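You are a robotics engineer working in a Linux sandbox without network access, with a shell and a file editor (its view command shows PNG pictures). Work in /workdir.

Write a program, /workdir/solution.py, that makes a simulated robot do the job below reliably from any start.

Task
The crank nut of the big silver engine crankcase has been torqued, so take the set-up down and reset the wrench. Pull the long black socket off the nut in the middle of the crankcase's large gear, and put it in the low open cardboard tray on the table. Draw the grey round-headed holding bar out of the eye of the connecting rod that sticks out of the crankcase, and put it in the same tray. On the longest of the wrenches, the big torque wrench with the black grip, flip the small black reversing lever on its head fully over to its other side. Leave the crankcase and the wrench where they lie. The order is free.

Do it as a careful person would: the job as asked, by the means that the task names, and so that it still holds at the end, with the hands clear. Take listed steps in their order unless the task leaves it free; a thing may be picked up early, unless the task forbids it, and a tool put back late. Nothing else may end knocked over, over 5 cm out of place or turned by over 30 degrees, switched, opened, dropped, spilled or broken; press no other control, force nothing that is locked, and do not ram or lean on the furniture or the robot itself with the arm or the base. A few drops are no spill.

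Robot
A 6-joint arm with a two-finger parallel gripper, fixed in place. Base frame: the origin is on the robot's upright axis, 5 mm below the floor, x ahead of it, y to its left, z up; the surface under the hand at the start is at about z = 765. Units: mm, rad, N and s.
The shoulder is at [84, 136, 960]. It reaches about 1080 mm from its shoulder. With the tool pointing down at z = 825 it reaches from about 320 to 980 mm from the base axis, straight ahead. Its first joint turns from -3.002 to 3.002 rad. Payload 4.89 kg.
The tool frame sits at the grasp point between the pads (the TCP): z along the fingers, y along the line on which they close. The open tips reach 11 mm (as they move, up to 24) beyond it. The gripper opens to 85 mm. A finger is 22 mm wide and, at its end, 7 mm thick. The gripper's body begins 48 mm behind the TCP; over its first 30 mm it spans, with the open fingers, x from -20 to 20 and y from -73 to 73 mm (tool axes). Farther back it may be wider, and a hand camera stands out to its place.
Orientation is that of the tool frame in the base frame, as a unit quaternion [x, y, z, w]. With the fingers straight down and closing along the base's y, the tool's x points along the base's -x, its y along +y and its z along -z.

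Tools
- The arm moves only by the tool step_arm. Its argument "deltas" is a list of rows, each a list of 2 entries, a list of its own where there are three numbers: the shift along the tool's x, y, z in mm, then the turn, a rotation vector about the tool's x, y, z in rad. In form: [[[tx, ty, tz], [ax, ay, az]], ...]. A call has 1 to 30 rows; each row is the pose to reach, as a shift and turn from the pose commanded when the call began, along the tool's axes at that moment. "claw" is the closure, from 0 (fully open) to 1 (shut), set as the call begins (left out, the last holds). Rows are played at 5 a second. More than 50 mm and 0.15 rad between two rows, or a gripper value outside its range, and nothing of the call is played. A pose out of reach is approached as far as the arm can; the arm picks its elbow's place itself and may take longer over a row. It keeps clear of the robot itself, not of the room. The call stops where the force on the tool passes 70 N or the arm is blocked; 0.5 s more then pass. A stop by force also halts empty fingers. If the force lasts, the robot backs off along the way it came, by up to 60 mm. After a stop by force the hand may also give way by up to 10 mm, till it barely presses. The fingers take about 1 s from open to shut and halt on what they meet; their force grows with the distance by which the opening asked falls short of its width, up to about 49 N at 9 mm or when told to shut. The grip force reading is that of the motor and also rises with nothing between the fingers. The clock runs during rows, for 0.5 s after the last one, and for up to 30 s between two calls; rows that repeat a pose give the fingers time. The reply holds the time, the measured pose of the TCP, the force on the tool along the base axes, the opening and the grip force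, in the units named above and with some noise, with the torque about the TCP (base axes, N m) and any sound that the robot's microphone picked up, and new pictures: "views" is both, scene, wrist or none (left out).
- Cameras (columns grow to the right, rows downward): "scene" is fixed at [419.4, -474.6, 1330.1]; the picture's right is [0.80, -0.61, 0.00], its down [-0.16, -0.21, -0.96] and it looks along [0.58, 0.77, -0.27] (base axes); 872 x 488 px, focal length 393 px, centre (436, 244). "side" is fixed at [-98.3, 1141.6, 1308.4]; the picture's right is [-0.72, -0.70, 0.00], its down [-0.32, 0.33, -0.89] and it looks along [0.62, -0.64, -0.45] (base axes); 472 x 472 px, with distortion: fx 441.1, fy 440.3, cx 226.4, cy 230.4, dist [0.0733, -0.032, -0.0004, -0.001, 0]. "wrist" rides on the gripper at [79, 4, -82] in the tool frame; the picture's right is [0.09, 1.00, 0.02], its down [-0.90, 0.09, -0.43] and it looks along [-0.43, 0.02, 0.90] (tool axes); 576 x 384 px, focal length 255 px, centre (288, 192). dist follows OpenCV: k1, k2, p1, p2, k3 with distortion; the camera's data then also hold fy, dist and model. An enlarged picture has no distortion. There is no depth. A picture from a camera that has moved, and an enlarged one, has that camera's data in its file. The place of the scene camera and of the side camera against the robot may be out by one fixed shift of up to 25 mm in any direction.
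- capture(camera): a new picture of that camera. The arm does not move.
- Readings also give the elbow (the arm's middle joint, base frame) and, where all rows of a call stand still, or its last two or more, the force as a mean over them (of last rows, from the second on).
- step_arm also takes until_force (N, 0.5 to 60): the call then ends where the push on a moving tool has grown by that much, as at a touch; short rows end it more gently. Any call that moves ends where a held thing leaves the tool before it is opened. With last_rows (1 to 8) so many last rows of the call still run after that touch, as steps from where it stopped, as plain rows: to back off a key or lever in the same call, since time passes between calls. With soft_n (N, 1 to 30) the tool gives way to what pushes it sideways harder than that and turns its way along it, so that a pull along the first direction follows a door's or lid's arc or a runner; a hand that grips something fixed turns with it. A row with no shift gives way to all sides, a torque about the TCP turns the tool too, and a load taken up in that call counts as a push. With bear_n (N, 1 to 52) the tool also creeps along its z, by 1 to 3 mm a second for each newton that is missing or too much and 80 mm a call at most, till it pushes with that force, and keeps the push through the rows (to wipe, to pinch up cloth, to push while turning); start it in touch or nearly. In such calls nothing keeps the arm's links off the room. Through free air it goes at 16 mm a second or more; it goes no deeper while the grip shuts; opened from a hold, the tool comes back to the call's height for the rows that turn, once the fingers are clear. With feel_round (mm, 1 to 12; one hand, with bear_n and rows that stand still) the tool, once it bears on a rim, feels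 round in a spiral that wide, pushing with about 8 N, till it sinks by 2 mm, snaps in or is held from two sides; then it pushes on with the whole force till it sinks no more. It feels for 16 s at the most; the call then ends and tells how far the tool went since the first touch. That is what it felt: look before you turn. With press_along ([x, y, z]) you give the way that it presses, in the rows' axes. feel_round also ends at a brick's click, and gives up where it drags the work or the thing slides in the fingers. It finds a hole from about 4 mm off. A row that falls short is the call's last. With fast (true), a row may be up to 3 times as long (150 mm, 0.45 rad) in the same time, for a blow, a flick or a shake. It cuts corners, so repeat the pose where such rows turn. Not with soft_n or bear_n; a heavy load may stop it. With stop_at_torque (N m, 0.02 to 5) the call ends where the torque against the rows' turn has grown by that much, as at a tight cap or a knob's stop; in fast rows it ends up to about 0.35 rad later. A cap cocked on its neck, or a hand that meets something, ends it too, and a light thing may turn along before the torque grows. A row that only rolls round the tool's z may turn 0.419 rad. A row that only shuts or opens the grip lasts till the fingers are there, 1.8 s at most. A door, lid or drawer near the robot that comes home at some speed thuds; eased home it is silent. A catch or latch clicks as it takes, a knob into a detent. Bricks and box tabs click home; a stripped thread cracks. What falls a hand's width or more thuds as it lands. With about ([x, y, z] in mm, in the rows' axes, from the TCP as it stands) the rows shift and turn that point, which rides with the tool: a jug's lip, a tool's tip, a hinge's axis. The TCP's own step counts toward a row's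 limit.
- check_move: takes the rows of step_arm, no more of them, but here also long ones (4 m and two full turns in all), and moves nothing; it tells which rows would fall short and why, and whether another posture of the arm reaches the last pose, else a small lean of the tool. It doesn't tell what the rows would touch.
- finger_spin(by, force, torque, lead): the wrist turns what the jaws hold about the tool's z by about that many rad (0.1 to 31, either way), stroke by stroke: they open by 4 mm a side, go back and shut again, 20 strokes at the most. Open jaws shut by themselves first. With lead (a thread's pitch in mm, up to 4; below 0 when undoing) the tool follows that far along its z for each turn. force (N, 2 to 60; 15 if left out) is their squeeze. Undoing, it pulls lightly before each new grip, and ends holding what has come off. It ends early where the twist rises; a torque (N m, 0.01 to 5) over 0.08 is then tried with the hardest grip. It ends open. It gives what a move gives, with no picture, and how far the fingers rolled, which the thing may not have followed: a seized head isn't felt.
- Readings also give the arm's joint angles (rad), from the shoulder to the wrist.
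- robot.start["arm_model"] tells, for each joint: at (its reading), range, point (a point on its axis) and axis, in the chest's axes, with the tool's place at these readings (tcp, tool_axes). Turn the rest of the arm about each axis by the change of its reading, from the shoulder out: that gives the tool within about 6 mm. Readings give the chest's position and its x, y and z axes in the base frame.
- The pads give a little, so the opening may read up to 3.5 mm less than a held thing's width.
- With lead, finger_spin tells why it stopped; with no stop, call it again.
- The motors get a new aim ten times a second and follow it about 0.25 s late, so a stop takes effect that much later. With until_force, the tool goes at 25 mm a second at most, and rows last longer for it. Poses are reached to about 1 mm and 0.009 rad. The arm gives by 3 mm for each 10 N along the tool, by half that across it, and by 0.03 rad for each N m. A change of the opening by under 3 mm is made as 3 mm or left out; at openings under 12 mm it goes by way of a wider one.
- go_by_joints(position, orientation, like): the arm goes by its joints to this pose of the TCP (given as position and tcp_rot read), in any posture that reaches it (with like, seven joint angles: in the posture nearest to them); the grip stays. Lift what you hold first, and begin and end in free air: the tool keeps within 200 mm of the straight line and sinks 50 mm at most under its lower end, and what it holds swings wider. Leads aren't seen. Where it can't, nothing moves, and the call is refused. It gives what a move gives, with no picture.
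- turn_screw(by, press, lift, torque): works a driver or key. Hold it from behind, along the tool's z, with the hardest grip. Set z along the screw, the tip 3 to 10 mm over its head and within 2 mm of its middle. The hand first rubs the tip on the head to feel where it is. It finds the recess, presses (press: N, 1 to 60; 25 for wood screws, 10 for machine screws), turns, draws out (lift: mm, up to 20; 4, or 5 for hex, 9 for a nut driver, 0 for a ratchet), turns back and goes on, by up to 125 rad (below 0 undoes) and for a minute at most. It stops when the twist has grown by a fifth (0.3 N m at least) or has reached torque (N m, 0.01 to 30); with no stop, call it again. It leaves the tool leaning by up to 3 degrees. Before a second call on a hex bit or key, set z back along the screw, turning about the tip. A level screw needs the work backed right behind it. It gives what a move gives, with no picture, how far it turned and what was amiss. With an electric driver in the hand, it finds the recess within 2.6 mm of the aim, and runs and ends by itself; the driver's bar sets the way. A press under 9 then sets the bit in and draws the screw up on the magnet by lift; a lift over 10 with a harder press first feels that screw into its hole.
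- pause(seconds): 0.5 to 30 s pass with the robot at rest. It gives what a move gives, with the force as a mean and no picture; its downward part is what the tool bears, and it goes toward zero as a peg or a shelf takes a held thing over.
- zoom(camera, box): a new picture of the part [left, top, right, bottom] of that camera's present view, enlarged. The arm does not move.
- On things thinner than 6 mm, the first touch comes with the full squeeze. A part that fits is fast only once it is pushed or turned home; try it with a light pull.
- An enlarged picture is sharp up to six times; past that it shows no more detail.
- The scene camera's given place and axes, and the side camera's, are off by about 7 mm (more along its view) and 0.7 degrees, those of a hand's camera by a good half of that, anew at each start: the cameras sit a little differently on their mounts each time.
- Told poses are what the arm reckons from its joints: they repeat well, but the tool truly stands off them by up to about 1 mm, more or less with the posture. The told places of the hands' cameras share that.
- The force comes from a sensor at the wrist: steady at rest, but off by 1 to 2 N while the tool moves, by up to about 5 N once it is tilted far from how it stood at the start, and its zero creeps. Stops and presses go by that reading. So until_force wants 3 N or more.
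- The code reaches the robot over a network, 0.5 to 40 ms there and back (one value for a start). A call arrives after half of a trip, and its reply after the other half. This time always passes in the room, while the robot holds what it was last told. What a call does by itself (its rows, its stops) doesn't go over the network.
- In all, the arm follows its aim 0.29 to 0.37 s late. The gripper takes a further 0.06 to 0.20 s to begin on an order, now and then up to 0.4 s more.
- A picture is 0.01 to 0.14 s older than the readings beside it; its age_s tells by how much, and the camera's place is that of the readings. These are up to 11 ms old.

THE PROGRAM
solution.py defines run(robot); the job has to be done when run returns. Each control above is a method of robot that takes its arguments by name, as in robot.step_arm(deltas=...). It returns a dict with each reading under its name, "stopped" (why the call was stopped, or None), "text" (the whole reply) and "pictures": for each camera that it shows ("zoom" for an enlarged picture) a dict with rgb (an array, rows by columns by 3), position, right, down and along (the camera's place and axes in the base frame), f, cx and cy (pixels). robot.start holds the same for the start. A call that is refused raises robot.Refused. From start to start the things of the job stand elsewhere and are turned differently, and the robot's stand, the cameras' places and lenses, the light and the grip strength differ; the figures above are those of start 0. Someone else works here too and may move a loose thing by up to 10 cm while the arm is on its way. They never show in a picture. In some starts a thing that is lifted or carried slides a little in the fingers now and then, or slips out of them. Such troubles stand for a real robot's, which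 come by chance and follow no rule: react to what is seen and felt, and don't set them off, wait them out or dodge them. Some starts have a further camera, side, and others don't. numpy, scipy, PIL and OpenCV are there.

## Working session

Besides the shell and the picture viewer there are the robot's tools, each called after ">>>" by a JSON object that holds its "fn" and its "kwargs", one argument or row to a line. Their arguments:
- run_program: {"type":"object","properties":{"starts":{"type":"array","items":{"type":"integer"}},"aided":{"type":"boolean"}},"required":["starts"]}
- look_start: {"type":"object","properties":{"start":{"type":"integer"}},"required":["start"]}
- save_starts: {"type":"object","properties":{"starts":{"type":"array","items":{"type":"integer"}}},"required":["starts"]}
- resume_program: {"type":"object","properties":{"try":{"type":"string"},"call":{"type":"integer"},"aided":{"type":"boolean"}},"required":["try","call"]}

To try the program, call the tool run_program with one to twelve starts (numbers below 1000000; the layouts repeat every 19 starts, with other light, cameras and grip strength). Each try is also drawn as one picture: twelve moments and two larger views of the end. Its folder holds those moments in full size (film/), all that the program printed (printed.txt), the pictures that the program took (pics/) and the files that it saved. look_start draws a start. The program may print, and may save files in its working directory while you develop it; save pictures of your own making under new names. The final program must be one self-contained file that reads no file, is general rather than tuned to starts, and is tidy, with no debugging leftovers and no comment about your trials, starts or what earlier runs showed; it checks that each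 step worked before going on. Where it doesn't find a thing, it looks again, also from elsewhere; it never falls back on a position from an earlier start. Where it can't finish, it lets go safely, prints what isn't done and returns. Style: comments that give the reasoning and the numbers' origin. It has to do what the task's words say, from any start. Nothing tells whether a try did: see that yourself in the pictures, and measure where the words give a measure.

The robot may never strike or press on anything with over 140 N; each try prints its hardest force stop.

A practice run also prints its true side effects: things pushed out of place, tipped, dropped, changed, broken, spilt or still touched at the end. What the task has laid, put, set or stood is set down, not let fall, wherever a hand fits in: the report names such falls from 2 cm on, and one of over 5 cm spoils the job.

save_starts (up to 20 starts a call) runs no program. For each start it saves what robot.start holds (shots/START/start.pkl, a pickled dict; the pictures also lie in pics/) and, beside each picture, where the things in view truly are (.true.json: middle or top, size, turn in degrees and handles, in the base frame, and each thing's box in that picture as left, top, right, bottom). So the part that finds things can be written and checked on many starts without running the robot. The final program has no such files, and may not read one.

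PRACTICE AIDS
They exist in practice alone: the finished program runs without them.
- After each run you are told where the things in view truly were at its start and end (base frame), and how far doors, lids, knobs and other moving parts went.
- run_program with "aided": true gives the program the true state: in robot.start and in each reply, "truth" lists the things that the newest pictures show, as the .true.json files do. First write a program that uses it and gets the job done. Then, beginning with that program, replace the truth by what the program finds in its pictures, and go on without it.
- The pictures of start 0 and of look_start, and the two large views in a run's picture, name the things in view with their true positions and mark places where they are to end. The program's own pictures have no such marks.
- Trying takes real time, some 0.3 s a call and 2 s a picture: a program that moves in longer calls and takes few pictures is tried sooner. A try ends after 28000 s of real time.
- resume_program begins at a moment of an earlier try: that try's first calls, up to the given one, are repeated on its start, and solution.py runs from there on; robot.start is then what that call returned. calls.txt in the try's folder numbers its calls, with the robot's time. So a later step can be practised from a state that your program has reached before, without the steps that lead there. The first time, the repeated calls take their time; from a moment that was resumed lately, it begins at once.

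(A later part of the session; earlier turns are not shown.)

```bash
cd /workdir && cat src/a_base.py src/b_parts.py
```

```text
"""Take down the crank-nut set-up and reset the big torque wrench.

Everything is found with the hand camera, by laying drawings of the parts over its pictures:
first roughly in an overview, then exactly in enlarged close views. The crankcase's bolt holes
also serve to calibrate that camera. Heights at which something is set down or gripped close to
a surface are found by touch. Units are mm, rad and N, in the robot's base frame.
"""
import copy
from collections import namedtuple
from itertools import product

import cv2
import numpy as np
from scipy.optimize import least_squares
from scipy.spatial.transform import Rotation


class Setback(Exception):
    """A step did not work out; it can be tried again after a new look."""


# ---------------------------------------------------------------------------------- geometry

UP = np.array([0.0, 0.0, 1.0])
TAU = 2 * np.pi


def unit(v):
    return np.asarray(v, float) / np.linalg.norm(v, axis=-1, keepdims=True)


def distance(a, b):
    return np.linalg.norm(np.subtract(a, b), axis=-1)


def wrap(angle, period=TAU):
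    return (angle + period / 2) % period - period / 2


def turn(vector):
    return Rotation.from_rotvec(vector).as_matrix()


def turn_of(matrix):
    return Rotation.from_matrix(matrix).as_rotvec()


def heading(angle):
    return np.array([np.cos(angle), np.sin(angle), 0.0])


def frame(z, x):
    """Axes, as columns, with this z and an x as near to the given one as possible."""
    z = unit(z)
    x = unit(x - z * np.dot(x, z))
    return np.column_stack([x, np.cross(z, x), z])


def flat(xy, z=0.0):
    return np.column_stack([xy, np.full(len(xy), float(z))])


def grid(xs, ys, z=0.0):
    return flat([(x, y) for x in xs for y in ys], z)


def lattice(centre, radius, step):
    """Evenly spaced points on a level disc."""
    steps = np.arange(-radius, radius + step, step)
    points = grid(steps, steps)
    return centre + points[distance(points, 0) <= radius]


def circle(radius, count, centre=(0, 0, 0)):
    return np.add(centre, [radius * heading(k * TAU / count) for k in range(count)])


def ring(radius, count, centre=(0, 0, 0)):
    """Points on a circle, and their outward normals."""
    return circle(radius, count, centre), circle(1, count)


def cylinder(radius, a, b):
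    """Points on both rims of a cylinder whose axis runs from a to b."""
    rim = circle(radius, 16) @ frame(np.subtract(b, a), np.ones(3)).T
    return np.vstack([rim + a, rim + b])


def outline(corners, spacing, closed=True):
    """Points along a level, anticlockwise polygon, and their outward normals."""
    corners = np.vstack([corners, corners[:1]]) if closed else corners
    sides = np.diff(corners, axis=0)
    way = np.r_[0, np.cumsum(distance(sides, 0))]
    at = np.arange(spacing / 2, way[-1], spacing)
    side = np.searchsorted(way, at) - 1
    ahead = unit(sides[side])
    return corners[side] + ahead * (at - way[side])[:, None], np.cross(ahead, UP)


def joined(*outlines):
    return tuple(np.vstack(column) for column in zip(*outlines))


def placed(points, poses):
    """A part's points at each of the poses (x, y, z, yaw and, if given, a size factor)."""
    poses = np.atleast_2d(poses)
    cos, sin = np.cos(poses[:, 3:4]), np.sin(poses[:, 3:4])
    x, y, z = np.asarray(points, float).T
    turned = np.stack([cos * x - sin * y, sin * x + cos * y, z + 0 * cos], axis=-1)
    return poses[:, None, :3] + turned * (poses[:, None, 4:] if poses.shape[1] > 4 else 1)


# ------------------------------------------------------------------------------------ seeing

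# Wood is light in red and dark in blue: red shows dark things on it best, blue silver ones.
RED, BLUE, GREY = (1, 0, 0), (0, 0, 1), (1 / 3, 1 / 3, 1 / 3)
# Their difference tells brown wood and card from any steel, whether it lies in light or in shade.
TINT, BROWN = (1, 0, -1), (3, 0, -2.8)


class Picture:
    """A picture of the hand camera in which points of the room can be looked up."""

    def __init__(self, data, tcp, tool, opening, mount):
        KEEP.append((dict(data), tcp, tool, opening, mount.copy(), TAG[0]))  #DBG
        # Logarithms make contrasts independent of the light; the 12 tames the grain in shadows.
        self.log = np.log(data["rgb"].astype(np.float32) + 12)
        self.f, self.centre = data["f"], np.array([data["cx"], data["cy"]]) - 0.5
        self.tcp, self.tool = tcp, tool
        self.told_eye = np.array(data["position"])
        self.told_axes = turn(turn_of(np.column_stack([data["right"], data["down"], data["along"]])))
        self.correct(mount)
        self.layers = {}
        self.hidden = self.behind_fingers(opening)

    def correct(self, mount):
        """Allow for the shift (tool axes) and turn (camera axes) of the camera on its bracket."""
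        self.eye = self.told_eye + self.tool @ mount[:3]
        self.axes = self.told_axes @ turn(mount[3:])

    def behind_fingers(self, opening):
        """The pixels covered by two boxes round each finger: its pad and its linkage."""
        mask = np.zeros(self.log.shape[:2], np.uint8)
        half, tip = opening / 2, fingertip(opening)
        boxes = [(14, (half - 3, half + 17), (-30, tip + 4)),
                 (23, (half - 12, min(76, half + 45)), (-55, tip - 40))]
        for side in (-1, 1):
            for width, ys, zs in boxes:
                box = np.array([(x, side * y, z) for x in (-width, width) for y in ys for z in zs])
                corners = self.pixels(self.tcp + box @ self.tool.T).astype(np.int32)
                cv2.fillConvexPoly(mask, cv2.convexHull(corners), 1)
        return mask > 0

    def in_frame(self, origin, axes):
        """The same picture, for points that are given in a part's own frame."""
        view = copy.copy(self)
        view.eye, view.axes = (self.eye - origin) @ axes, axes.T @ self.axes
        return view

    def pixels(self, points):
        seen = (points - self.eye) @ self.axes
        return seen[..., :2] / np.maximum(seen[..., 2:], 1) * self.f + self.centre

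    def shows(self, points):
        u, v = np.moveaxis(np.rint(self.pixels(points)).astype(int), -1, 0)
        rows, columns = self.hidden.shape
        return (u >= 0) & (u < columns) & (v >= 0) & (v < rows) & ~self.hidden[v % rows, u % columns]

    def read(self, points, colour, blur):
        """Log brightness, blurred over so many mm, at a table of points; NaN where unseen."""
        sigma = round(max(0.5, blur * self.f / distance(points[:, 0].mean(axis=0), self.eye)), 1)
        if (colour, sigma) not in self.layers:
            layer = cv2.GaussianBlur(self.log @ np.float32(colour), (0, 0), sigma)
            self.layers[colour, sigma] = np.where(self.hidden, np.float32("nan"), layer)
        return cv2.remap(self.layers[colour, sigma], self.pixels(points).astype(np.float32), None,
                         cv2.INTER_LINEAR, borderValue=np.nan)


class Pattern:
    """How a part looks. match(picture, poses, blur) rates poses: 0 for no likeness, 1 at best."""

    def score(self, pictures, poses, blur):
        return np.mean([self.match(picture, poses, blur) for picture in pictures], axis=0)

    def scan(self, picture, places, yaws, blur, keep=1, apart=60):
        """The best few poses out of all these places and yaws."""
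        places = places[picture.shows(places)]
        if not len(places):
            return []
        scores = np.array([self.match(picture, flat(places, yaw), blur) for yaw in yaws])
        best, poses = scores.max(axis=0), []
        for _ in range(keep):
            i = best.argmax()
            poses.append(np.r_[places[i], yaws[scores[:, i].argmax()]])
            best[distance(places, places[i]) < apart] = -1
        return poses

    def fit(self, pictures, guess, spread, blur):
        """(score, pose) near a guess: a cloud of random poses contracts round its best members."""
        random = np.random.default_rng(0)
        cloud = guess + np.multiply(spread, random.standard_normal((400, len(guess))))
        cloud[0] = guess
        for _ in range(10):
            scores = self.score(pictures, cloud, blur)
            best = cloud[np.argsort(-scores)[:25]]
            scatter = random.standard_normal((200, 25)) @ (best - best.mean(axis=0)) / 4.5
            cloud = np.vstack([best[0], best[:8].mean(axis=0) + scatter])
        return scores.max(), best[0]


class Sketch(Pattern):
    """Patches (points, shade from 0 to 1), rated by their correlation with the picture."""

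    def __init__(self, colour, *patches):
        self.colour = colour
        self.points = np.vstack([points for points, _ in patches])
        shades = np.concatenate([np.full(len(points), shade) for points, shade in patches])
        self.shades = unit(shades - shades.mean())

    def match(self, picture, poses, blur):
        values = picture.read(placed(self.points, poses), self.colour, blur)
        count = np.maximum(1, np.isfinite(values).sum(axis=1, keepdims=True))
        values = np.nan_to_num(values - np.nansum(values, axis=1, keepdims=True) / count)
        # Contrasts under 10 % are wood grain or shading and must not add up to a likeness.
        return values @ self.shades / np.sqrt((values ** 2 + 0.1 ** 2).sum(axis=1))


class Edges(Pattern):
    """An outline, rated by the share of it along which the picture has an edge of its direction.

    Where dark_inside is false, either side of the edge may be the darker one.
    """

    def __init__(self, line, dark_inside=True, colour=GREY):
        (self.points, self.normals), self.dark_inside, self.colour = line, dark_inside, colour

    def match(self, picture, poses, blur):
        out = 1.5 * blur * self.normals
        ahead = np.cross(UP, out)
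        probes = placed(np.vstack([self.points + step for step in (out, -out, ahead, -ahead)]), poses)
        outside, inside, front, back = np.split(picture.read(probes, self.colour, blur), 4, axis=1)
        across, along = outside - inside, front - back
        # An edge counts half when it is 14 degrees off or has a contrast of only 4.5 %.
        votes = across * np.where(self.dark_inside, np.abs(across), across)
        return np.nan_to_num(votes / (across ** 2 + (4 * along) ** 2 + 0.045 ** 2)).mean(axis=1)


class Hollow(Pattern):
    """An area that is plain (to within 20 %) and darker (by 30 %) than most of what lies round it."""

    def __init__(self, inside, outside):
        self.inside, self.outside = inside, outside

    def match(self, picture, poses, blur):
        inside, outside = (picture.read(placed(points, poses), RED, blur) for points in (self.inside, self.outside))
        level = np.median(np.nan_to_num(inside), axis=1, keepdims=True)
        plain, darker = 1 / (1 + ((inside - level) / 0.2) ** 2), np.tanh((outside - level) / 0.3)
        return np.nan_to_num(plain).mean(axis=1) * np.nan_to_num(darker).mean(axis=1)


class AllOf(Pattern):
    """Patterns that must all be there: the weakest makes up half of the score."""

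    def __init__(self, *parts):
        self.parts = parts

    def match(self, picture, poses, blur):
        scores = np.array([part.match(picture, poses, blur) for part in self.parts])
        return (scores.mean(axis=0) + scores.min(axis=0)) / 2


class Rest:
    """One way for a loose part, made up of cylinders along its x, to rest on a level surface.

    Its origin then lies height mm over that surface, and there it is width mm wide.
    """

    def __init__(self, solids, colour, height, width, yaws):
        self.solids, self.colour, self.height, self.width, self.yaws = solids, colour, height, width, yaws
        self.span = np.vstack(solids)[:, 0].min(), np.vstack(solids)[:, 0].max()

    def silhouette(self, eye, spacing):
        """The outline as seen from an eye, drawn on the level plane through the origin."""
        shadows = [eye + (solid - eye) * eye[2] / (eye[2] - solid[:, 2:]) for solid in self.solids]
        hulls = [cv2.convexHull(np.float32(shadow[:, :2]))[:, 0] for shadow in shadows]
        points, out = joined(*[outline(flat(hull), spacing) for hull in hulls])
        outer = [all(cv2.pointPolygonTest(hull, beside[:2].tolist(), False) < 0 for hull in hulls)
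                 for beside in points + 3 * out]
        return points[outer], out[outer]

    def sketch(self, eye):
        """A rough pattern. A part that lies looks much the same from anywhere above; one that stands does not."""
        points, out = self.silhouette(eye if len(self.yaws) == 1 else UP * 400, 12)
        return AllOf(*[Sketch(self.colour, (points[half] - 5 * out[half], 0), (points[half] + 7 * out[half], 1))
                       for half in (points[:, 1] > 0, points[:, 1] <= 0)])

    def refine(self, picture, pose):
        """(score, pose) near a rough pose. All four sides must show, or a wrench's grip would pass."""
        points, out = self.silhouette((picture.eye - pose[:3]) @ turn(UP * pose[3]), 3)
        edges = AllOf(Edges((points, out), False), Edges((points, out), True, self.colour))
        pose = edges.fit([picture], pose, (2, 2, 0, 0.06), 1.2)[1]
        facing = np.rint(np.arctan2(out[:, 1], out[:, 0]) * 4 / TAU) % 4
        sides = []
        for line in [(points[facing == k], out[facing == k]) for k in range(4)]:
            cues = (Edges(line, False), Edges(line, True, TINT),
                    Sketch(self.colour, (line[0] - 3 * line[1], 0), (line[0] + 4 * line[1], 1)))
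            sides.append(np.mean([cue.match(picture, pose, 1.2) for cue in cues]))
        return (np.mean(sides) + min(sides)) / 2, pose


def best_of(fits):
    return max(fits, key=lambda fit: fit[0], default=(0.0, None))


# --------------------------------------------------------------------------------- the parts
# All sizes are the parts' own, in their own frames, measured in straightened close pictures.

# Crankcase. Its origin is where the crank's axis (z) meets the gasket face; y runs along the
# casting's long arm. Lying on its back, it holds that face at this slope and height.
CASE_SLOPE = turn([0, -0.464, 0])
CASE_HEIGHT = 156.5
BOLT_HOLES = np.array([(-102.6, -15.7, 0.0), (-76.4, -71.7, -0.4), (52.4, -48.4, 0.8),
                       (59.5, 14.1, -0.7), (62.1, 74.9, 0.6), (12.2, 63.3, 0.2),
                       (-51.7, 57.3, -0.2), (-107.4, 76.8, 0.6), (-109.8, 45.2, 0.7)])
BOLT_HOLE = Edges(ring(2.4, 16))
ALL_BOLT_HOLES = Edges(joined(*[ring(2.4, 8, hole) for hole in BOLT_HOLES]))


def crankcase_sketch():
    """A bright gasket line round a dark gear and a black socket, and the bright long arm."""
    gasket, out = outline(flat([(-113, 40), (-107, 0), (-87, -62), (-72, -80), (-50, -72),
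                                (-30, -65), (30, -56), (53, -48), (59, 14), (71, 34), (71, 60),
                                (60, 74), (35, 73), (10, 61), (-60, 54), (-106, 61)]), 14)
    patches = [(gasket, 1), (gasket - 10 * out, 0.35), ((gasket + 14 * out)[gasket[:, 0] < -70], 0.3),
               (circle(44, 14), 0.4), (circle(28, 6), 0.4), (np.outer(range(0, 90, 12), UP), 0),
               (flat([(-57, -43), (-75, -30), (-70, -10), (66, -25), (70, 0)]), 0.8),
               (grid((-65, -15), range(100, 300, 35), -40), 0.85),
               (grid((-125, 50), range(120, 260, 35), -40), 0.35)]
    return Sketch(BLUE, *[(points @ CASE_SLOPE.T, shade) for points, shade in patches])


CRANKCASE = crankcase_sketch()

# Socket: 78 long and 33 to 36 thick; its top is a dark disc with a black square hole.
SOCKET_LENGTH, SOCKET_WIDTH = 78, 35
SOCKET_SEAT = np.array([-2.0, 0.0, 87.0])           # its top while on the nut, crankcase frame
SOCKET_TOP = AllOf(Edges(ring(16.5, 32)), Sketch(GREY, (circle(4, 8), 0), (circle(12, 12), 1)))

# Holding bar: 117 long, with a head 40 across and 21 thick that has a 12 mm hole in a recess.
BAR_HEAD_WIDTH = 21
BAR_SEAT = np.array([5.5, -93.5, 12.9])             # its head while in the rod's eye, crankcase frame
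BAR_AXIS = unit([-4.6, 1.2, 38])                    # the eye's axis
BAR_FACING = unit([0.06, -1, -0.04])                # the normal of the head's flat side
BAR_HOLE = Edges(ring(6, 20, (0, 0, 9)))


def bar_solids(across, droop):
    """Head, shoulder and pin; x counts from the shoulder's middle, and the head's axis runs across."""
    head, half = np.array([-34, 0, 0]), np.multiply(across, 10)
    solids = (cylinder(20, head - half, head + half), cylinder(9, (-20, 0, 0), (15, 0, 0)),
              cylinder(7, (5, 0, 0), (62, 0, 0)))
    return [solid @ turn([0, droop, 0]).T for solid in solids]


# Loose, the socket stands or lies, and the bar lies with its head on edge or flat. Both are less
# brown than wood and card; the socket is also darker, the bar lighter.
SOCKET, BAR = "socket", "holding bar"
SOCKET_COLOUR, BAR_COLOUR = (2, 0, -1.3), (1.5, 0, -2)
ALL_ROUND = np.arange(24) * TAU / 24
STANDING = Rest([cylinder(16.5, -39 * UP, 39 * UP)], SOCKET_COLOUR, 39, SOCKET_WIDTH, ALL_ROUND[:1])
RESTS = {SOCKET: [STANDING,
                  Rest([cylinder(16.5, (-39, 0, 0), (39, 0, 0))], SOCKET_COLOUR, 16.5, SOCKET_WIDTH, ALL_ROUND[:12])],
         BAR: [Rest(bar_solids((0, 1, 0), 0.135), BAR_COLOUR, 15.5, 18, ALL_ROUND),
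               Rest(bar_solids(UP, 0), BAR_COLOUR, 10.5, 18, ALL_ROUND)]}
Sighting = namedtuple("Sighting", "score pose rest")

# Tray: origin on the table under its middle. Its size varies by a few percent.
TRAY_HALF, TRAY_RIM, TRAY_FLOOR = np.array([88.5, 108.5]), 50, 4


def tray_sides(z, spacing):
    corners = flat(TRAY_HALF * [(-1, -1), (1, -1), (1, 1), (-1, 1), (-1, -1)], z)
    return [outline(corners[i:i + 2], spacing, closed=False) for i in range(4)]


def tray_edges(spacing):
    """Rim and foot of each wall. A lit wall can be lighter than the table, but the floor is dark."""
    walls = []
    for rim, foot in zip(tray_sides(TRAY_RIM, spacing), tray_sides(TRAY_FLOOR, 2 * spacing)):
        points, normals = joined(rim, (foot[0] - foot[1], foot[1]))
        walls.append(Edges((points, normals), points[:, 2] < TRAY_RIM, RED))
    return AllOf(*walls)


TRAY_HOLLOW = Hollow(grid(np.linspace(-72, 72, 6), np.linspace(-92, 92, 7), TRAY_RIM),
                     np.vstack([rim + 14 * out for rim, out in tray_sides(TRAY_RIM, 36)]))
TRAY_WALLS = AllOf(*[Sketch(RED, (rim - 45 * out, 0), (rim - 12 * out, 0.2), (rim + 12 * out, 1),
                            (rim + 35 * out, 1)) for rim, out in tray_sides(TRAY_RIM, 36)])
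TRAY = AllOf(TRAY_WALLS, TRAY_HOLLOW)
TRAY_EDGES_ROUGH, TRAY_EDGES = tray_edges(25), tray_edges(10)

# Big torque wrench: 484 long, twice as much as any other. In the overview its origin is the
# middle of the shaft and x runs towards the head: a dark shaft and a thicker black grip.
WRENCH_HEIGHT = 14
WRENCH_TO_LEVER = np.array([200.0, 0.0, 10.0])
SHAFT, HANDLE, BEHIND = range(-130, 141, 30), (-225, -190, -157), (-275, -250)
WRENCH = AllOf(
    *[Sketch(BROWN, (grid([*SHAFT, 170, 200, 225], [5 * side]), 0), (grid(SHAFT, [22 * side]), 1),
             (grid(HANDLE, [9 * side]), 0), (grid(HANDLE, [29 * side]), 1), (grid(BEHIND, [8 * side]), 1))
      for side in (-1, 1)],
    Sketch(RED, (grid(HANDLE, (-8, 8)), 0), (grid(HANDLE, (-30, 30)), 1), (grid(BEHIND, (-8, 8)), 1),
           (grid((-135, -90), (-1, 1)), 1)))

# Its head: origin on the face at the lever's pivot, x towards the square drive.
HEAD_RIM = outline(np.vstack([(-14, -12.7, 0),
                              [(24.5, 0, 0) + 23.4 * heading(a) for a in np.linspace(-1.85, 1.85, 12)],
                              (-14, 12.7, 0)]), 6, closed=False)
SCREWS = (10, 13, 0), (10, -13, 0)
HEAD_ROUGH = AllOf(
    Sketch(GREY, (circle(4, 8, (25, 0, 12)), 0), (circle(15, 10, (25, 0, 0)), 1)),
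    Sketch(GREY, (grid((-1, -3), (-1, 1)), 0), (flat([(6, -4), (6, 4), (0, -9), (0, 9)]), 1)),
    Edges(joined(*[ring(2.9, 6, screw) for screw in SCREWS])))
HEAD = AllOf(*[Edges(ring(2.9, 12, screw)) for screw in SCREWS], Edges(HEAD_RIM, False),
             Edges(outline(flat([(18.7, -6.3), (31.3, -6.3), (31.3, 6.3), (18.7, 6.3)], 14), 3.15), False))

# The lever: x from its pivot to its tip. Its stops are 25 degrees to either side of the shaft.
LEVER = Edges(outline(flat([(-2.5, -2), (4, -3.7), (16, -1.9), (16, 1.9), (4, 3.7), (-2.5, 2)], 3.5), 1.5))
LEVER_STOP = np.radians(25)
```

```bash
cd /workdir && cat src/c_arm.py src/d_bench.py
```

```text
# ----------------------------------------------------------------------------------- the arm

FULL_OPENING = 85
EMPTY = 8        # jaws that close further hold neither part: the bar's tip is 14 thick


def fingertip(opening):
    """How far the tips reach beyond the TCP: they swing on an arc, from 11 mm open to 24 mm shut."""
    return 24 - 13 * (opening / FULL_OPENING) ** 2


class Kinematics:
    """The arm's own model, to tell what is in reach and to swing round the base in an arc."""

    def __init__(self, start):
        model = start["arm_model"]
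        chest, axes = np.array(start["chest position"]), np.array(start["chest axes"]).T
        self.used = [i for i, axis in enumerate(model["axis"]) if np.any(axis)]
        self.at = np.array(model["at"])[self.used]
        self.limits = np.array(model["range"])[self.used]
        self.points = chest + np.array(model["point"])[self.used] @ axes.T
        self.axes = unit(np.array(model["axis"])[self.used] @ axes.T)
        self.tcp = chest + axes @ model["tcp"]
        self.tool = turn(turn_of(axes @ np.array(model["tool_axes"]).T))
        self.base = self.points[0] * [1, 1, 0]

    def bearing(self, point):
        return np.arctan2(point[1] - self.base[1], point[0] - self.base[0])

    def forward(self, joints):
        """The TCP, the tool's axes, and a point on and the direction of each joint's axis."""
        rotation, shift, points, axes = np.eye(3), np.zeros(3), [], []
        for point, axis, step in zip(self.points, self.axes, turn(self.axes * (joints - self.at)[:, None])):
            points.append(rotation @ point + shift)
            axes.append(rotation @ axis)
            rotation, shift = rotation @ step, shift + rotation @ (point - step @ point)
        return rotation @ self.tcp + shift, rotation @ self.tool, np.array(points), np.array(axes)

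    def solve(self, tcp, tool):
        """Joint angles for a pose, well off a stretched elbow or wrist; None if there are none."""
        joints = self.at.copy()
        joints[0] += self.bearing(tcp) - self.bearing(self.tcp)
        rest = self.forward(joints)[1].T @ tool
        joints[5] += np.arctan2(rest[1, 0] - rest[0, 1], rest[0, 0] + rest[1, 1])
        for _ in range(40):
            at, axes_now, points, axes = self.forward(joints)
            miss = np.r_[(tcp - at) / 300, turn_of(tool @ axes_now.T)]   # 300 mm weigh as one radian
            if np.abs(miss).max() < 1e-4:
                joints[5] = wrap(joints[5])
                free = np.all((joints > self.limits[:, 0] + 0.03) & (joints < self.limits[:, 1] - 0.03))
                return joints if free and joints[2] > 0.25 and 0.3 < joints[4] < 2.84 else None
            slopes = np.vstack([np.cross(axes, at - points).T / 300, axes.T])
            step = np.linalg.solve(slopes.T @ slopes + 1e-3 * np.eye(6), slopes.T @ miss)
            joints += step * min(1.0, 0.4 / np.abs(step).max())
        return None


class Arm:
    """Moves to poses of the base frame, grips, and takes pictures."""

    def __init__(self, robot):
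        self.robot = robot
        self.model = Kinematics(robot.start)
        self.note(robot.start)
        self.holding = False
        self.mount = np.zeros(6)
        self.lens = Picture(robot.start["pictures"]["wrist"], self.tcp, self.tool, self.opening, self.mount)
        self.lens = self.lens.in_frame(self.tcp, self.tool)

    def note(self, reading):
        self.reading = reading
        self.tcp = np.array(reading["position"])
        self.tool = Rotation.from_quat(reading["tcp_rot"]).as_matrix()
        self.opening = reading["gripper_width"]

    def outward(self, point):
        return heading(self.model.bearing(point))

    def reaches(self, tcp, tool):
        return self.model.solve(tcp, tool) is not None

    def rows(self, poses):
        return [[((tcp - self.tcp) @ self.tool).tolist(), turn_of(self.tool.T @ tool).tolist()] for tcp, tool in poses]

    def play(self, poses, **options):
        """Go through the poses. True if a touch that was asked for ended the move."""
        for first in range(0, len(poses), 30):
            rows = self.rows(poses[first:first + 30])
            self.note(self.robot.step_arm(deltas=rows, **options))
            stopped = self.reading["stopped"]
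            if self.holding and self.opening < EMPTY:
                raise Setback("the part has slipped out of the fingers")
            if stopped and "asked" in stopped:
                return True
            if stopped:
                raise Setback(f"the arm was stopped: {stopped}")
            if distance(self.tcp, poses[first + len(rows) - 1][0]) > 10:
                raise Setback("the arm fell short of a pose")
        return False

    def line(self, tcp, tool=None, step=30, **options):
        """Go straight to a pose, so many mm a row."""
        swing = np.zeros(3) if tool is None else turn_of(self.tool.T @ tool)
        rows = int(max(distance(tcp, self.tcp) / step, distance(swing, 0) / 0.1)) + 1
        shares = np.minimum(1, np.arange(1, rows + 2) / rows)
        return self.play([(self.tcp + (tcp - self.tcp) * s, self.tool @ turn(swing * s)) for s in shares],
                         **options)

    def route(self, tcp, tool):
        """A way to a pose with all joints turning evenly, which never winds the wrist into its stop."""
        goal = self.model.solve(tcp, tool)
        if goal is None:
            raise Setback("a pose is out of reach")
        now = np.array(self.reading["joint angles"])[self.model.used]
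        shares = np.linspace(0, 1, 41)
        way = [self.model.forward(now + (goal - now) * s) for s in shares]
        # Rows of 38 mm or 0.11 rad leave a margin to the limits of 50 mm and 0.15 rad.
        rows = np.cumsum([0] + [max(distance(a[0], b[0]) / 38, distance(turn_of(a[1].T @ b[1]), 0) / 0.11)
                                for a, b in zip(way, way[1:])])
        poses = []
        for s in np.interp(np.linspace(0, rows[-1], int(rows[-1]) + 2)[1:], rows, shares):
            at, axes = self.model.forward(now + (goal - now) * s)[:2]
            poses.append((at + (self.tcp - way[0][0]) * (1 - s), axes))
        return poses + [(tcp, tool)] * 2

    def is_free(self, route):
        """Far to the sides, the mast behind the arm can be in its way."""
        samples = [route[i] for i in np.linspace(0, len(route) - 1, 30, dtype=int)]
        return "robot's body" not in self.robot.check_move(deltas=self.rows(samples))["text"]

    def grip(self, opening):
        """Drive the jaws to this opening; five rows give them the second they need."""
        self.play([(self.tcp, self.tool)] * 5, claw=1 - opening / FULL_OPENING)

    def release(self, opening):
        self.holding = False
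        self.grip(opening)

    def settle(self):
        """Stand still until the jaws tell whether they still hold something."""
        self.note(self.robot.pause(seconds=1.5))
        self.holding = self.holding and self.opening >= EMPTY

    def aim(self, target, range_, along, *downs, lift=0.0, aside=0.0):
        """Bring the camera to look at a point, with one of the directions downs pointing down the picture.

        The point then lies by the angles lift and aside off the picture's middle. Where the view is out
        of reach, the camera looks more and more from the robot's side or from above. False if neither helps.
        """
        for lean, way, down in product(np.arange(0, 0.8, 0.08), (self.outward(target), -UP), downs):
            sight = frame(unit(along) + way * lean, np.cross(down, along))
            tool = sight @ turn([-lift, aside, 0]) @ self.lens.axes.T
            tcp = target - sight[:, 2] * range_ - tool @ self.lens.eye
            if self.reaches(tcp, tool) and self.is_free(route := self.route(tcp, tool)):
                dbg('aim lean', lean, way, down)  #DBG
                self.play(route)
                return True
        return False

    def picture(self, target=None, radius=None):
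        """The whole view, or an enlarged one of so many mm round a point."""
        if target is None:
            data = self.robot.capture(camera="wrist")["pictures"]["wrist"]
        else:
            size = np.array(self.lens.hidden.shape[::-1])
            point = (target - self.tcp) @ self.tool
            depth = (point - self.lens.eye) @ self.lens.axes[:, 2]
            half = size / 2 * np.clip(2 * radius * self.lens.f / depth / size[1], 1 / 6, 1)
            middle = np.clip(self.lens.pixels(point), half, size - half)
            box = [int(edge) for edge in np.r_[middle - half, middle + half]]
            data = self.robot.zoom(camera="wrist", box=box)["pictures"]["zoom"]
        return Picture(data, self.tcp, self.tool, self.opening, self.mount)


# ----------------------------------------------------------------------------------- finding

CLEAR = 340         # TCP height over the table at which a hanging bar clears the tallest bottles (225)
SWING = -1.25, 2.0  # the bearings between which the raised arm is clear of the robot's mast


def sightings(part, picture, surface, keep=2, least=0.35):
    """Where a loose part rests on these points of a surface, the likeliest first.

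    In plain view from close by the parts score over 0.4, the tray's walls and the other part up to 0.3.
    """
    surface, found = surface[picture.shows(surface)], []
    for rest in RESTS[part] if len(surface) else []:
        sketch = rest.sketch(picture.eye - surface.mean(axis=0))
        for pose in sketch.scan(picture, surface + UP * rest.height, rest.yaws, 3, keep, apart=25):
            pose = sketch.fit([picture], pose, (3, 3, 0, 0 if rest is STANDING else 0.1), 2)[1]
            found.append(Sighting(*rest.refine(picture, pose), rest))
    found.sort(key=lambda sighting: -sighting.score)
    dbg('spot', part, [(round(s.score, 2), RESTS[part].index(s.rest), s.pose) for s in found[:3]])  #DBG
    return [sighting for sighting in found if sighting.score > least]


class Bench:
    """Finds the things on the table and keeps what is known of them."""

    def __init__(self, arm):
        self.arm = arm
        self.table = 765.0                  # the stated height, until the crankcase is measured
        self.origin = self.axes = None      # the crankcase's frame
        self.seats = {}                     # where in that frame the socket's top and the bar's head were seen
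        self.seated = set()                 # the parts that the last look showed there
        self.tray = self.tray_picture = None
        self.head = self.head_picture = self.lever = None
        self.first_views = []               # overviews from before anything was taken

    def overhead(self, point, tool):
        """The place at carrying height over a point, or as near to it as the arm reaches."""
        tcp = np.r_[point[:2], max(point[2], self.table + CLEAR)]
        for _ in range(20):
            if self.arm.reaches(tcp + self.arm.outward(tcp) * 10, tool):
                break
            tcp -= self.arm.outward(tcp) * 15
        return tcp

    def rise(self):
        """Back the hand out along its fingers and up, to where it can swing freely."""
        arm = self.arm
        back = arm.tcp - arm.tool[:, 2] * 60
        if back[2] < self.table + CLEAR and arm.reaches(back, arm.tool):
            arm.line(back)
        if arm.tcp[2] < self.table + CLEAR - 15:
            arm.line(self.overhead(arm.tcp, arm.tool))

    def go_over(self, tcp, tool, **options):
        """Go to a pose by way of the carrying height. True if a touch ended the way down."""
        self.rise()
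        self.arm.play(self.arm.route(self.overhead(tcp, tool), tool))
        return self.arm.line(tcp, tool, **options)

    def look_down(self, point):
        """Look straight down. The more the hand is rolled round, the nearer its wrist stays to the robot."""
        self.rise()
        bearing = self.arm.model.bearing(point)
        return self.arm.aim(point, 390, -UP, *[heading(bearing + roll) for roll in (1.6, 2.0, 2.4, 2.8)])

    def overviews(self):
        """Pictures of the table, further and further to both sides, and then of its near edge."""
        arm = self.arm
        first = np.clip(arm.model.bearing(arm.tcp if self.origin is None else self.origin), *SWING)
        for reach, range_, lean, swings in ((790, 740, 0.58, (0, 0.4, -0.4, -0.8, 0.8, 1.2, -1.2)),
                                            (540, 620, 0.1, (-0.8, 0, 0.8))):
            for bearing in dict.fromkeys(np.clip(np.add(first, swings), *SWING)):
                out = heading(bearing)
                self.rise()
                TAG[0] = 'overview'  #DBG
                if arm.aim(arm.model.base + out * reach + UP * self.table, range_, out * lean - UP, out):
                    yield arm.picture()

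    def search(self, name, pattern, height, step, yaws, least, confirm):
        """Go through the overviews until confirm accepts a likely pose."""
        places = lattice(self.arm.model.base + UP * (self.table + height), 1080, step)
        for picture in self.overviews():
            if self.tray is None:
                self.first_views.append(picture)
            fits = [pattern.fit([picture], pose, (6, 6, 0, 0.06), 2.5)
                    for pose in pattern.scan(picture, places, yaws, 5, keep=4)]
            dbg(name, 'swing', sorted(fits, key=lambda fit: -fit[0])[:2])  #DBG
            for score, pose in sorted(fits, key=lambda fit: -fit[0]):
                if score > least and confirm(picture, pose):
                    return
        raise Setback(f"the {name} is nowhere to be seen")

    def find_crankcase(self):
        """Look at the crankcase where it was, or else search for it."""
        if self.origin is None or not self.measure_crankcase(np.r_[self.origin, np.arctan2(*self.axes[1::-1, 0])]):
            # The sketch rates the whole set-up over 0.6, and other things under 0.55; it rates a bare crankcase lower.
            self.search("crankcase", CRANKCASE, CASE_HEIGHT, 12, np.arange(36) * TAU / 36,
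                        0.55 if self.origin is None else 0.45, lambda _, pose: self.measure_crankcase(pose))

    def sight_holes(self, picture):
        """{index: pixel} of the bolt holes, which may together be off by 20 mm and 4 degrees."""
        view = picture.in_frame(self.origin, self.axes)
        shifts = np.vstack([lattice(UP * z, 22, 1.5) for z in range(-20, 21, 8)])
        poses = ALL_BOLT_HOLES.scan(view, shifts, np.arange(-4, 5) * 0.018, 1.2, keep=3, apart=4)
        _, pose = best_of(ALL_BOLT_HOLES.fit([view], rough, (0.7, 0.7, 4, 0.007), 1) for rough in poses)
        pixels = {}
        for i, hole in enumerate(placed(BOLT_HOLES, pose)[0] if poses else []):
            score, at = BOLT_HOLE.fit([view], np.r_[hole, 0], (0.7, 0.7, 0, 0), 0.7)
            if score > 0.55:
                pixels[i] = view.pixels(at[:3])
        return pixels

    def measure_crankcase(self, pose):
        """Measure the crankcase from four sides, and the socket and the bar on it."""
        arm = self.arm
        known = self.origin, self.axes, arm.mount
        self.origin, self.axes = pose[:3], turn(UP * pose[3]) @ CASE_SLOPE
        views = []
        # Rolling and tilting the camera between views separates its own error from the part's
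        # place. The last view faces the flat side of the bar's head. Directions: crankcase frame.
        for along, down in (((0, 0, -1), (1, 0.5, 0)), ((0, -0.25, -1), (0.5, -1, 0)),
                            ((-0.1, 0.4, -1), (-0.5, 1, 0)), ((-0.1, 0.9, -1), (1, 0.5, 0))):
            middle = self.origin + self.axes @ (-15, -10, 0)
            TAG[0] = 'case'  #DBG
            if not arm.aim(middle, 320, self.axes @ along, self.axes @ down):
                continue
            picture = arm.picture(middle, 120)
            views.append((picture, self.sight_holes(picture)))
            dbg('holes', sorted(views[-1][1]))  #DBG
            if len(views[0][1]) < 5:
                break
            misfit = self.adjust(views)
            dbg('adjust', misfit, self.origin, arm.mount * [1, 1, 1, 1e3, 1e3, 1e3], turn_of(self.axes) * 1e3)  #DBG
        if sum(len(holes) >= 4 for _, holes in views) < 3 or misfit > 0.8:
            self.origin, self.axes, arm.mount = known
            return False
        self.table = self.origin[2] - CASE_HEIGHT
        self.see_seats([picture.in_frame(self.origin, self.axes) for picture, _ in views])
        return True

    def adjust(self, views):
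        """Fit the crankcase's frame and the camera's mount to the sightings; gives the misfit in pixels."""
        def misses(x):
            axes = self.axes @ turn(x[3:6])
            holes = self.origin + x[:3] + BOLT_HOLES @ axes.T
            # Each term is in units of its usual error: the mount's 3 mm and 5 mrad, the slope's
            # 10 mrad and a sighting's 0.3 pixels.
            terms = [x[6:9] / 3, x[9:] / 0.005, (axes[2] - CASE_SLOPE[2]) / 0.01]
            for picture, pixels in views:
                picture.correct(x[6:])
                terms += [(picture.pixels(holes[i]) - pixel) / 0.3 for i, pixel in pixels.items()]
            return np.concatenate(terms)

        x = least_squares(misses, np.zeros(12), x_scale="jac", loss="soft_l1", f_scale=2).x
        misfit = 0.3 * np.median(np.abs(misses(x)[9:]))
        self.origin, self.axes, self.arm.mount = self.origin + x[:3], self.axes @ turn(x[3:6]), x[6:]
        return misfit

    def see_seats(self, views):
        """Note the socket's top and the bar's head, as far as they show in their seats."""
        seen = {}
        score, top = SOCKET_TOP.fit(views, np.r_[SOCKET_SEAT, 0], (3, 3, 6, 0), 0.7)
        dbg('socket top', score, top)  #DBG
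        if score > 0.35:    # halfway between the socket and the bare nut
            seen[SOCKET] = top[:3]
        side = frame(BAR_FACING, BAR_AXIS)
        score, hole = BAR_HOLE.fit([views[-1].in_frame(BAR_SEAT, side)], np.zeros(4), (4, 4, 0, 0), 0.7)
        dbg('bar hole', score, hole)  #DBG
        if score > 0.62:    # halfway between the hole and the casting behind it
            seen[BAR] = BAR_SEAT + side @ hole[:3]
        self.seats.update(seen)
        self.seated = set(seen)

    def check_crankcase(self):
        """From where the hand is, make sure that the crankcase still lies as it was measured."""
        TAG[0] = 'check_case'  #DBG
        view = self.arm.picture(self.origin, 130).in_frame(self.origin, self.axes)
        score, shift = ALL_BOLT_HOLES.fit([view], np.zeros(4), (0.5, 0.5, 0, 0), 0.8)
        dbg('check case', score, shift)  #DBG
        # The socket and the fingers hide up to half of the holes.
        if score < 0.25 or distance(shift[:2], 0) > 3:
            raise Setback("the crankcase has been moved")

    def find_tray(self):
        """Look at the tray where it was, since it may have been moved, or else search for it."""
        def confirm(overview, rough):
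            score, pose = self.fit_tray(overview, rough, 30)
            return score > 0.3 and self.measure_tray(pose, 45, 0.38)

        if self.tray is None or not self.measure_tray(self.tray, 120, 0.3):
            self.search("tray", TRAY, 0, 15, np.arange(15) * np.pi / 15, 0.42, confirm)

    def fit_tray(self, picture, near, radius):
        """(score, pose) of the tray near a place. From close by it scores over 0.4, other things up to 0.3."""
        places = lattice(np.r_[near[:2], self.table], radius, 5)
        fits = []
        for rough in TRAY_EDGES_ROUGH.scan(picture, places, np.arange(45) * np.pi / 45, 2.5, keep=5, apart=12):
            edges, pose = TRAY_EDGES.fit([picture], np.r_[rough, 1], (3, 3, 0, 0.03, 0.02), 1)
            hollow = TRAY_HOLLOW.match(picture, pose, 2.5)[0]
            if abs(pose[4] - 1) < 0.09 and min(edges, hollow) > 0:
                fits.append((np.sqrt(edges * hollow), pose))
        dbg(TAG[0], *best_of(fits))  #DBG
        return best_of(fits)

    def measure_tray(self, pose, radius, least):
        """Look from above, and once more if the tray turns out to be well off the picture's middle."""
        arm = self.arm
        self.rise()
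        for _ in range(3):
            middle, out = np.r_[pose[:2], self.table], arm.outward(pose)
            # High up in the picture the tray is clear of the fingers, and to one side also of what they hold.
            TAG[0] = 'tray'  #DBG
            if not arm.aim(middle + UP * TRAY_RIM, 460, out * 0.3 - UP, out, lift=0.27, aside=0.35 * arm.holding):
                return False
            picture = arm.picture(middle, 190)
            score, pose = self.fit_tray(picture, middle, radius)
            if score < 0.2:
                return False
            if distance(pose[:3], middle) < 40:
                if score > least:
                    self.tray, self.tray_picture = pose, picture
                return score > least
        return False

    def tray_room(self, points):
        """How far inside the tray's walls these points lie."""
        local = (points - self.tray[:3]) @ turn(UP * self.tray[3])
        return (TRAY_HALF * self.tray[4] - np.abs(local[..., :2])).min(axis=-1)

    def in_tray(self, part, laid_at):
        """The part, if the last picture of the tray shows it in there.

        Where the hand has laid it, a poorer likeness will do: shade or the tray's torn flap may hide some of it.
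        """
        floor = lattice(self.tray[:3] + UP * TRAY_FLOOR, 140, 5)
        floor = floor[self.tray_room(floor) > 8]
        found = sightings(part, self.tray_picture, floor)
        if not found and laid_at is not None:
            found = sightings(part, self.tray_picture, floor[distance(floor, laid_at) < 25], least=0.2)
        return found[0] if found else None

    def is_new(self, sighting, picture):
        """What lay there from the beginning is a look-alike, such as a wrench's grip."""
        score, pose, rest = sighting
        patch = placed(grid(np.arange(rest.span[0] - 10, rest.span[1] + 11, 6), np.linspace(-26, 26, 9)), pose)
        if not any(view.shows(patch).all() for view in self.first_views) and score < 0.5:
            return False
        shades = picture.read(patch, TINT, 2.5)
        look = Sketch(TINT, (patch[np.isfinite(shades)], shades[np.isfinite(shades)]))
        shifts = flat(lattice(np.zeros(3), 8, 2))
        dbg('new?', pose, [look.match(view, shifts, 2.5).max() for view in self.first_views])  #DBG
        # A place that has not changed matches its old picture by over 0.5.
        return all(look.match(view, shifts, 2.5).max() < 0.44 for view in self.first_views)

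    def find_fallen(self, part):
        """Look over the table for a part that has slipped out; None if it shows nowhere."""
        def new(picture, *where):
            return [sighting for sighting in sightings(part, picture, *where) if self.is_new(sighting, picture)]

        table = lattice(self.arm.model.base + UP * self.table, 1000, 6)
        for view in self.first_views:
            view.correct(self.arm.mount)
        for overview in self.overviews():
            for rough in new(overview, table, 5, 0.25):
                place = np.r_[rough.pose[:2], self.table]
                near = distance(table, place) < 40
                if near.any() and self.look_down(place):
                    TAG[0] = 'fallen'  #DBG
                    # Both views count, since in either the crankcase may hide some of the part.
                    found = new(self.arm.picture(place, 120), table[near], 2, max(0.2, 0.72 - rough.score))
                    if found:
                        return found[0]
                table = table[~near]
        return None

    def find_head(self):
        """Look at the wrench's head where it was, or else search for the wrench; sets the lever's angle."""
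        if self.head is None or not self.measure_head(self.head):
            self.search("big torque wrench", WRENCH, WRENCH_HEIGHT, 10, np.arange(90) * TAU / 90, 0.6,
                        lambda _, pose: self.measure_head(np.r_[placed([WRENCH_TO_LEVER], pose)[0, 0], pose[3]]))

    def measure_head(self, pose):
        """From straight above the polished face is bright, and its height does not shift its place."""
        TAG[0] = 'head'  #DBG
        middle = pose[:3] + heading(pose[3]) * 12
        if not self.look_down(middle):
            return False
        picture = self.arm.picture(middle, 70)
        poses = HEAD_ROUGH.scan(picture, lattice(pose[:3], 60, 1.5), pose[3] + np.arange(-4, 5) * 0.08,
                                1.2, keep=3, apart=5)
        score, head = best_of(HEAD.fit([picture], rough, (0.8, 0.8, 0, 0.04), 0.5) for rough in poses)
        dbg('head', score, head)  #DBG
        if score < 0.45:
            return False
        angles = head[3] + np.pi + np.radians(np.arange(-35, 36))
        score, lever = best_of(LEVER.fit([picture], rough, (0.3, 0.3, 0, 0.03), 0.4)
                               for rough in LEVER.scan(picture, head[None, :3], angles, 0.5))
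        if score < 0.4:
            return False
        self.head, self.lever, self.head_picture = head, wrap(lever[3] - head[3] - np.pi), picture
        dbg('lever', score, np.degrees(self.lever))  #DBG
        return True
```

```bash
cd /workdir && cat src/z_dev.py nut.py summ.py; ls runs | tail -20
```

```text
# ---- development only
import pickle, traceback, time
np.set_printoptions(precision=2, suppress=True, linewidth=250, legacy='1.25')
KEEP, TAG, LOG = [], [''], []
def dbg(*a): LOG.append(' '.join(f'{x:.2f}' if isinstance(x, (float, np.floating)) else str(x) for x in a))
class Spy:
    def __init__(s, robot): s.r = robot; s.start = robot.start; s.Refused = robot.Refused; s.seen = {}; s.truth(robot.start)
    def truth(s, r):
        for t in r.get('truth') or []:
            if t['name'] in ('card tray', 'large torque wrench', 'engine crankcase', 'deep socket', 'crank holding bar'):
                p = t.get('centre') or t.get('top')
                if t['name'] not in s.seen or distance(p, s.seen[t['name']]) > 4: dbg('   TRUE', t['name'], p, t.get('yaw'), t.get('tilt')); s.seen[t['name']] = p
        for p in (r.get('pictures') or {}).values(): p['truth'] = r.get('truth')
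    def __getattr__(s, name):
        def call(**k):
            HOOK(s, name, k)
            r = getattr(s.r, name)(**k); s.__dict__['n'] = s.__dict__.get('n', 0) + 1; s.truth(r)
            if 'position' in r and name not in ('zoom', 'capture'):
                extra = [l for l in r['text'].split('\n') if l.split(':')[0] not in ('clock', 'position', 'tcp_rot', 'wrist_force', 'wrist_torque', 'gripper_width', 'grasp_force', 'joint angles', 'elbow', 'chest position', 'chest axes', 'mean force') and 'joints allow' not in l]
                dbg(f"  #{s.n} t={r['clock']} n={len(k.get('deltas', []))}", {a: b for a, b in k.items() if a != 'deltas'}, r['position'], 'F', r['wrist_force'], 'w', r['gripper_width'], 'g', r['grasp_force'], extra or '')
            return r
        return call
def HOOK(spy, name, k): pass
_run = run
_print = print
def print(*a): dbg('PRINT', *a); _print(*a)
def run(robot):
    t = time.process_time()
    try: _run(Spy(robot))
    except Exception: dbg(traceback.format_exc()); _print('CRASH', traceback.format_exc()[-300:])
    dbg('cpu', time.process_time() - t)
    open('log.txt', 'w').write('\n'.join(LOG) + '\n'); pickle.dump(KEEP, open('keep.pkl', 'wb'))
# practice: log the turn of nut and socket after every call; stop after the socket is stowed
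_truth = Spy.truth
def truth(s, r):
    _truth(s, r)
    now = {t['name']: (t.get('yaw'), t.get('tilt'), t.get('centre')) for t in r.get('truth') or [] if t['name'] in ('crank nut', 'deep socket')}
    if now != s.__dict__.get('last'): dbg('   NUT', now); s.__dict__['last'] = now
Spy.truth = truth
_take = Job.take
def take(self, grasp):
    _take(self, grasp)
    self.arm.picture()
Job.take = take
Job.flip_lever = lambda self: self.bench.find_crankcase()
import sys,re,glob
for d in sorted(sum([glob.glob('runs/%s_start*'%a) for a in sys.argv[1:]],[])):
    L=open(d+'/log.txt').read()
    f=lambda pat:' '.join(re.findall(pat,L,re.M))
    print(d[5:],'L%d'%(int(d.split('start')[1])%19),'H',f(r'^H (-?\d+)'),'|tray',f(r'^tray 0?([\d.]+) '),'|s',f(r'^spot socket \[\(0?([\d.-]+)'),'|b',f(r'^spot holding bar \[\(0?([\d.-]+)'),'|seat',f(r'^(?:socket top|bar hole) 0?([\d.-]+)'),'|chk',f(r'^check case 0?([\d.]+)'),'|head',f(r'^(?:head|near) 0?([\d.-]+)'),'|lev',f(r'^lever [\d.]+ ([\d.-]+)\d'),'|g',re.findall(r"'claw': 1.0.* g (\d+)",L)[:1],'NF' if 'NOT FREE' in L else '',f(r'^PRINT (Setback.*|Not.*)'))
029_start30010
029_start30011
029_start30012
030_start123457
030_start246810
030_start30013
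030_start30014
030_start30015
030_start30016
030_start30017
030_start30018
030_start30019
030_start481516
030_start702311
030_start918273
031_start30014
031_start481516
032_start481516
033_start481516
034_start481516
```

```bash
cd /workdir && for d in runs/0{08,10,12,21,22,24,25}_start*; do [ -f $d/log.txt ] && echo -n "$(basename $d) $(grep -m1 "'claw': 1.0" $d/log.txt | sed -E 's/.* w ([0-9.]+) g ([0-9.]+).*/\1 \2/'); "; done; echo; grep -n "NUT\|claw\|check case" runs/031_start481516/log.txt | cut -c1-220 | head -40
```

```text
008_start101 35.70 80.80; 008_start102 35.60 74.90; 008_start103 35.70 92.30; 010_start109 35.50 90.70; 010_start200003 35.60 74.70; 010_start311111 35.60 85.60; 010_start420007 35.70 88.80; 010_start533333 35.60 35.80; 010_start640001 35.60 64.70; 010_start755555 35.50 75.20; 010_start860002 35.60 47.50; 012_start118 35.60 84.50; 012_start119 35.70 20.70; 012_start120 35.70 28.30; 012_start121 35.50 66.50; 012_start122 35.60 70.30; 012_start123 35.50 48.20; 021_start105 35.70 81.40; 021_start109 35.50 90.80; 021_start135 35.60 39.00; 021_start155 35.50 37.00; 021_start156 35.60 29.20; 021_start157 35.60 52.70; 022_start158 35.50 66.30; 022_start159 35.50 72.60; 022_start160 35.60 47.80; 022_start161 35.60 62.60; 024_start2001 35.70 91.60; 024_start2002 35.70 91.00; 024_start2003 35.60 19.80; 024_start2004 35.50 19.30; 024_start2005 35.70 66.60; 024_start2006 35.60 76.20; 024_start2007 35.50 33.70; 024_start2008 35.50 56.30; 024_start2009 35.60 72.10; 024_start2010 35.60 59.80; 024_start2011 35.50 23.40; 024_start2012 35.60 55.30; 025_start2013 35.60 52.60; 025_start2014 35.50 44.80; 025_start2015 35.70 46.90; 025_start2016 35.70 45.00; 025_start2017 35.60 75.60; 025_start2018 35.60 77.50; 025_start2019 35.60 48.70; 025_start2020 35.60 50.30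; 025_start2021 35.60 94.50; 025_start2022 35.70 32.40; 025_start2023 35.60 45.80; 025_start2024 35.60 29.70; 
4:   NUT {'deep socket': (-105.0, 152, [758.0, 240.0, 952.0])}
12:   NUT {'deep socket': (-105.0, 152, [758.0, 240.0, 952.0]), 'crank nut': (-105.0, 27, [773.0, 234.0, 922.0])}
22:   NUT {'deep socket': (-105.0, 152, [758.0, 240.0, 952.0])}
44:check case 0.51 [ 0.82 -0.59  0.    0.  ]
45:  #30 t=45.0 n=5 {'claw': 0.3529411764705882} [692.0, 268.1, 1040.2] F [2.2, 0.0, -0.9] w 55.30 g 0.00 
48:   NUT {'deep socket': (-105.0, 153, [759.0, 241.0, 952.0])}
49:  #32 t=52.3 n=5 {'claw': 1.0} [751.7, 243.5, 969.5] F [2.0, 0.2, -1.0] w 35.60 g 82.30 
51:   NUT {'deep socket': (-105.0, 153, [734.0, 251.0, 1006.0])}
54:   NUT {'deep socket': (-105.0, 153, [700.0, 265.0, 1077.0])}
56:   NUT {'deep socket': (-105.0, 153, [700.0, 265.0, 1078.0]), 'crank nut': (-105.0, 27, [773.0, 234.0, 922.0])}
59:   NUT {'deep socket': (2.0, 162, [311.0, 761.0, 1163.0])}
64:   NUT {'deep socket': (35.0, 179, [404.0, 805.0, 1073.0])}
67:   NUT {'deep socket': (35.0, 179, [409.0, 818.0, 867.0])}
70:   NUT {'deep socket': (34.0, 179, [410.0, 818.0, 795.0])}
73:   NUT {'deep socket': (33.0, 180, [409.0, 818.0, 794.0])}
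74:  #42 t=74.5 n=5 {'claw': 0.43529411764705883} [410.3, 822.5, 813.5] F [0.1, 0.3, 2.3] w 48.40 g 0.00 
81:   NUT {'deep socket': (33.0, 180, [409.0, 818.0, 794.0]), 'crank nut': (-105.0, 27, [773.0, 234.0, 922.0])}
84:check case 0.70 [-0.64 -1.86  0.    0.  ]
85:  #51 t=90.1 n=5 {'claw': 0.5176470588235293} [744.4, 143.9, 1028.8] F [-0.3, -0.2, 0.6] w 41.60 g 0.00 
88:  #53 t=97.4 n=5 {'claw': 1.0} [744.8, 143.3, 933.2] F [-1.7, -6.0, 0.9] w 20.90 g 87.10 
97:   NUT {'deep socket': (33.0, 180, [409.0, 818.0, 794.0])}
115:  #67 t=123.8 n=5 {'claw': 0.7764705882352941} [328.6, 801.7, 858.9] F [0.4, 0.6, 1.7] w 20.90 g 19.40 
119:  #69 t=130.6 n=5 {'claw': 0.5294117647058824} [333.2, 756.9, 795.8] F [0.1, 0.8, 1.1] w 40.30 g 0.10 
128:   NUT {'deep socket': (33.0, 180, [409.0, 818.0, 794.0]), 'crank nut': (-105.0, 27, [773.0, 234.0, 922.0])}
```

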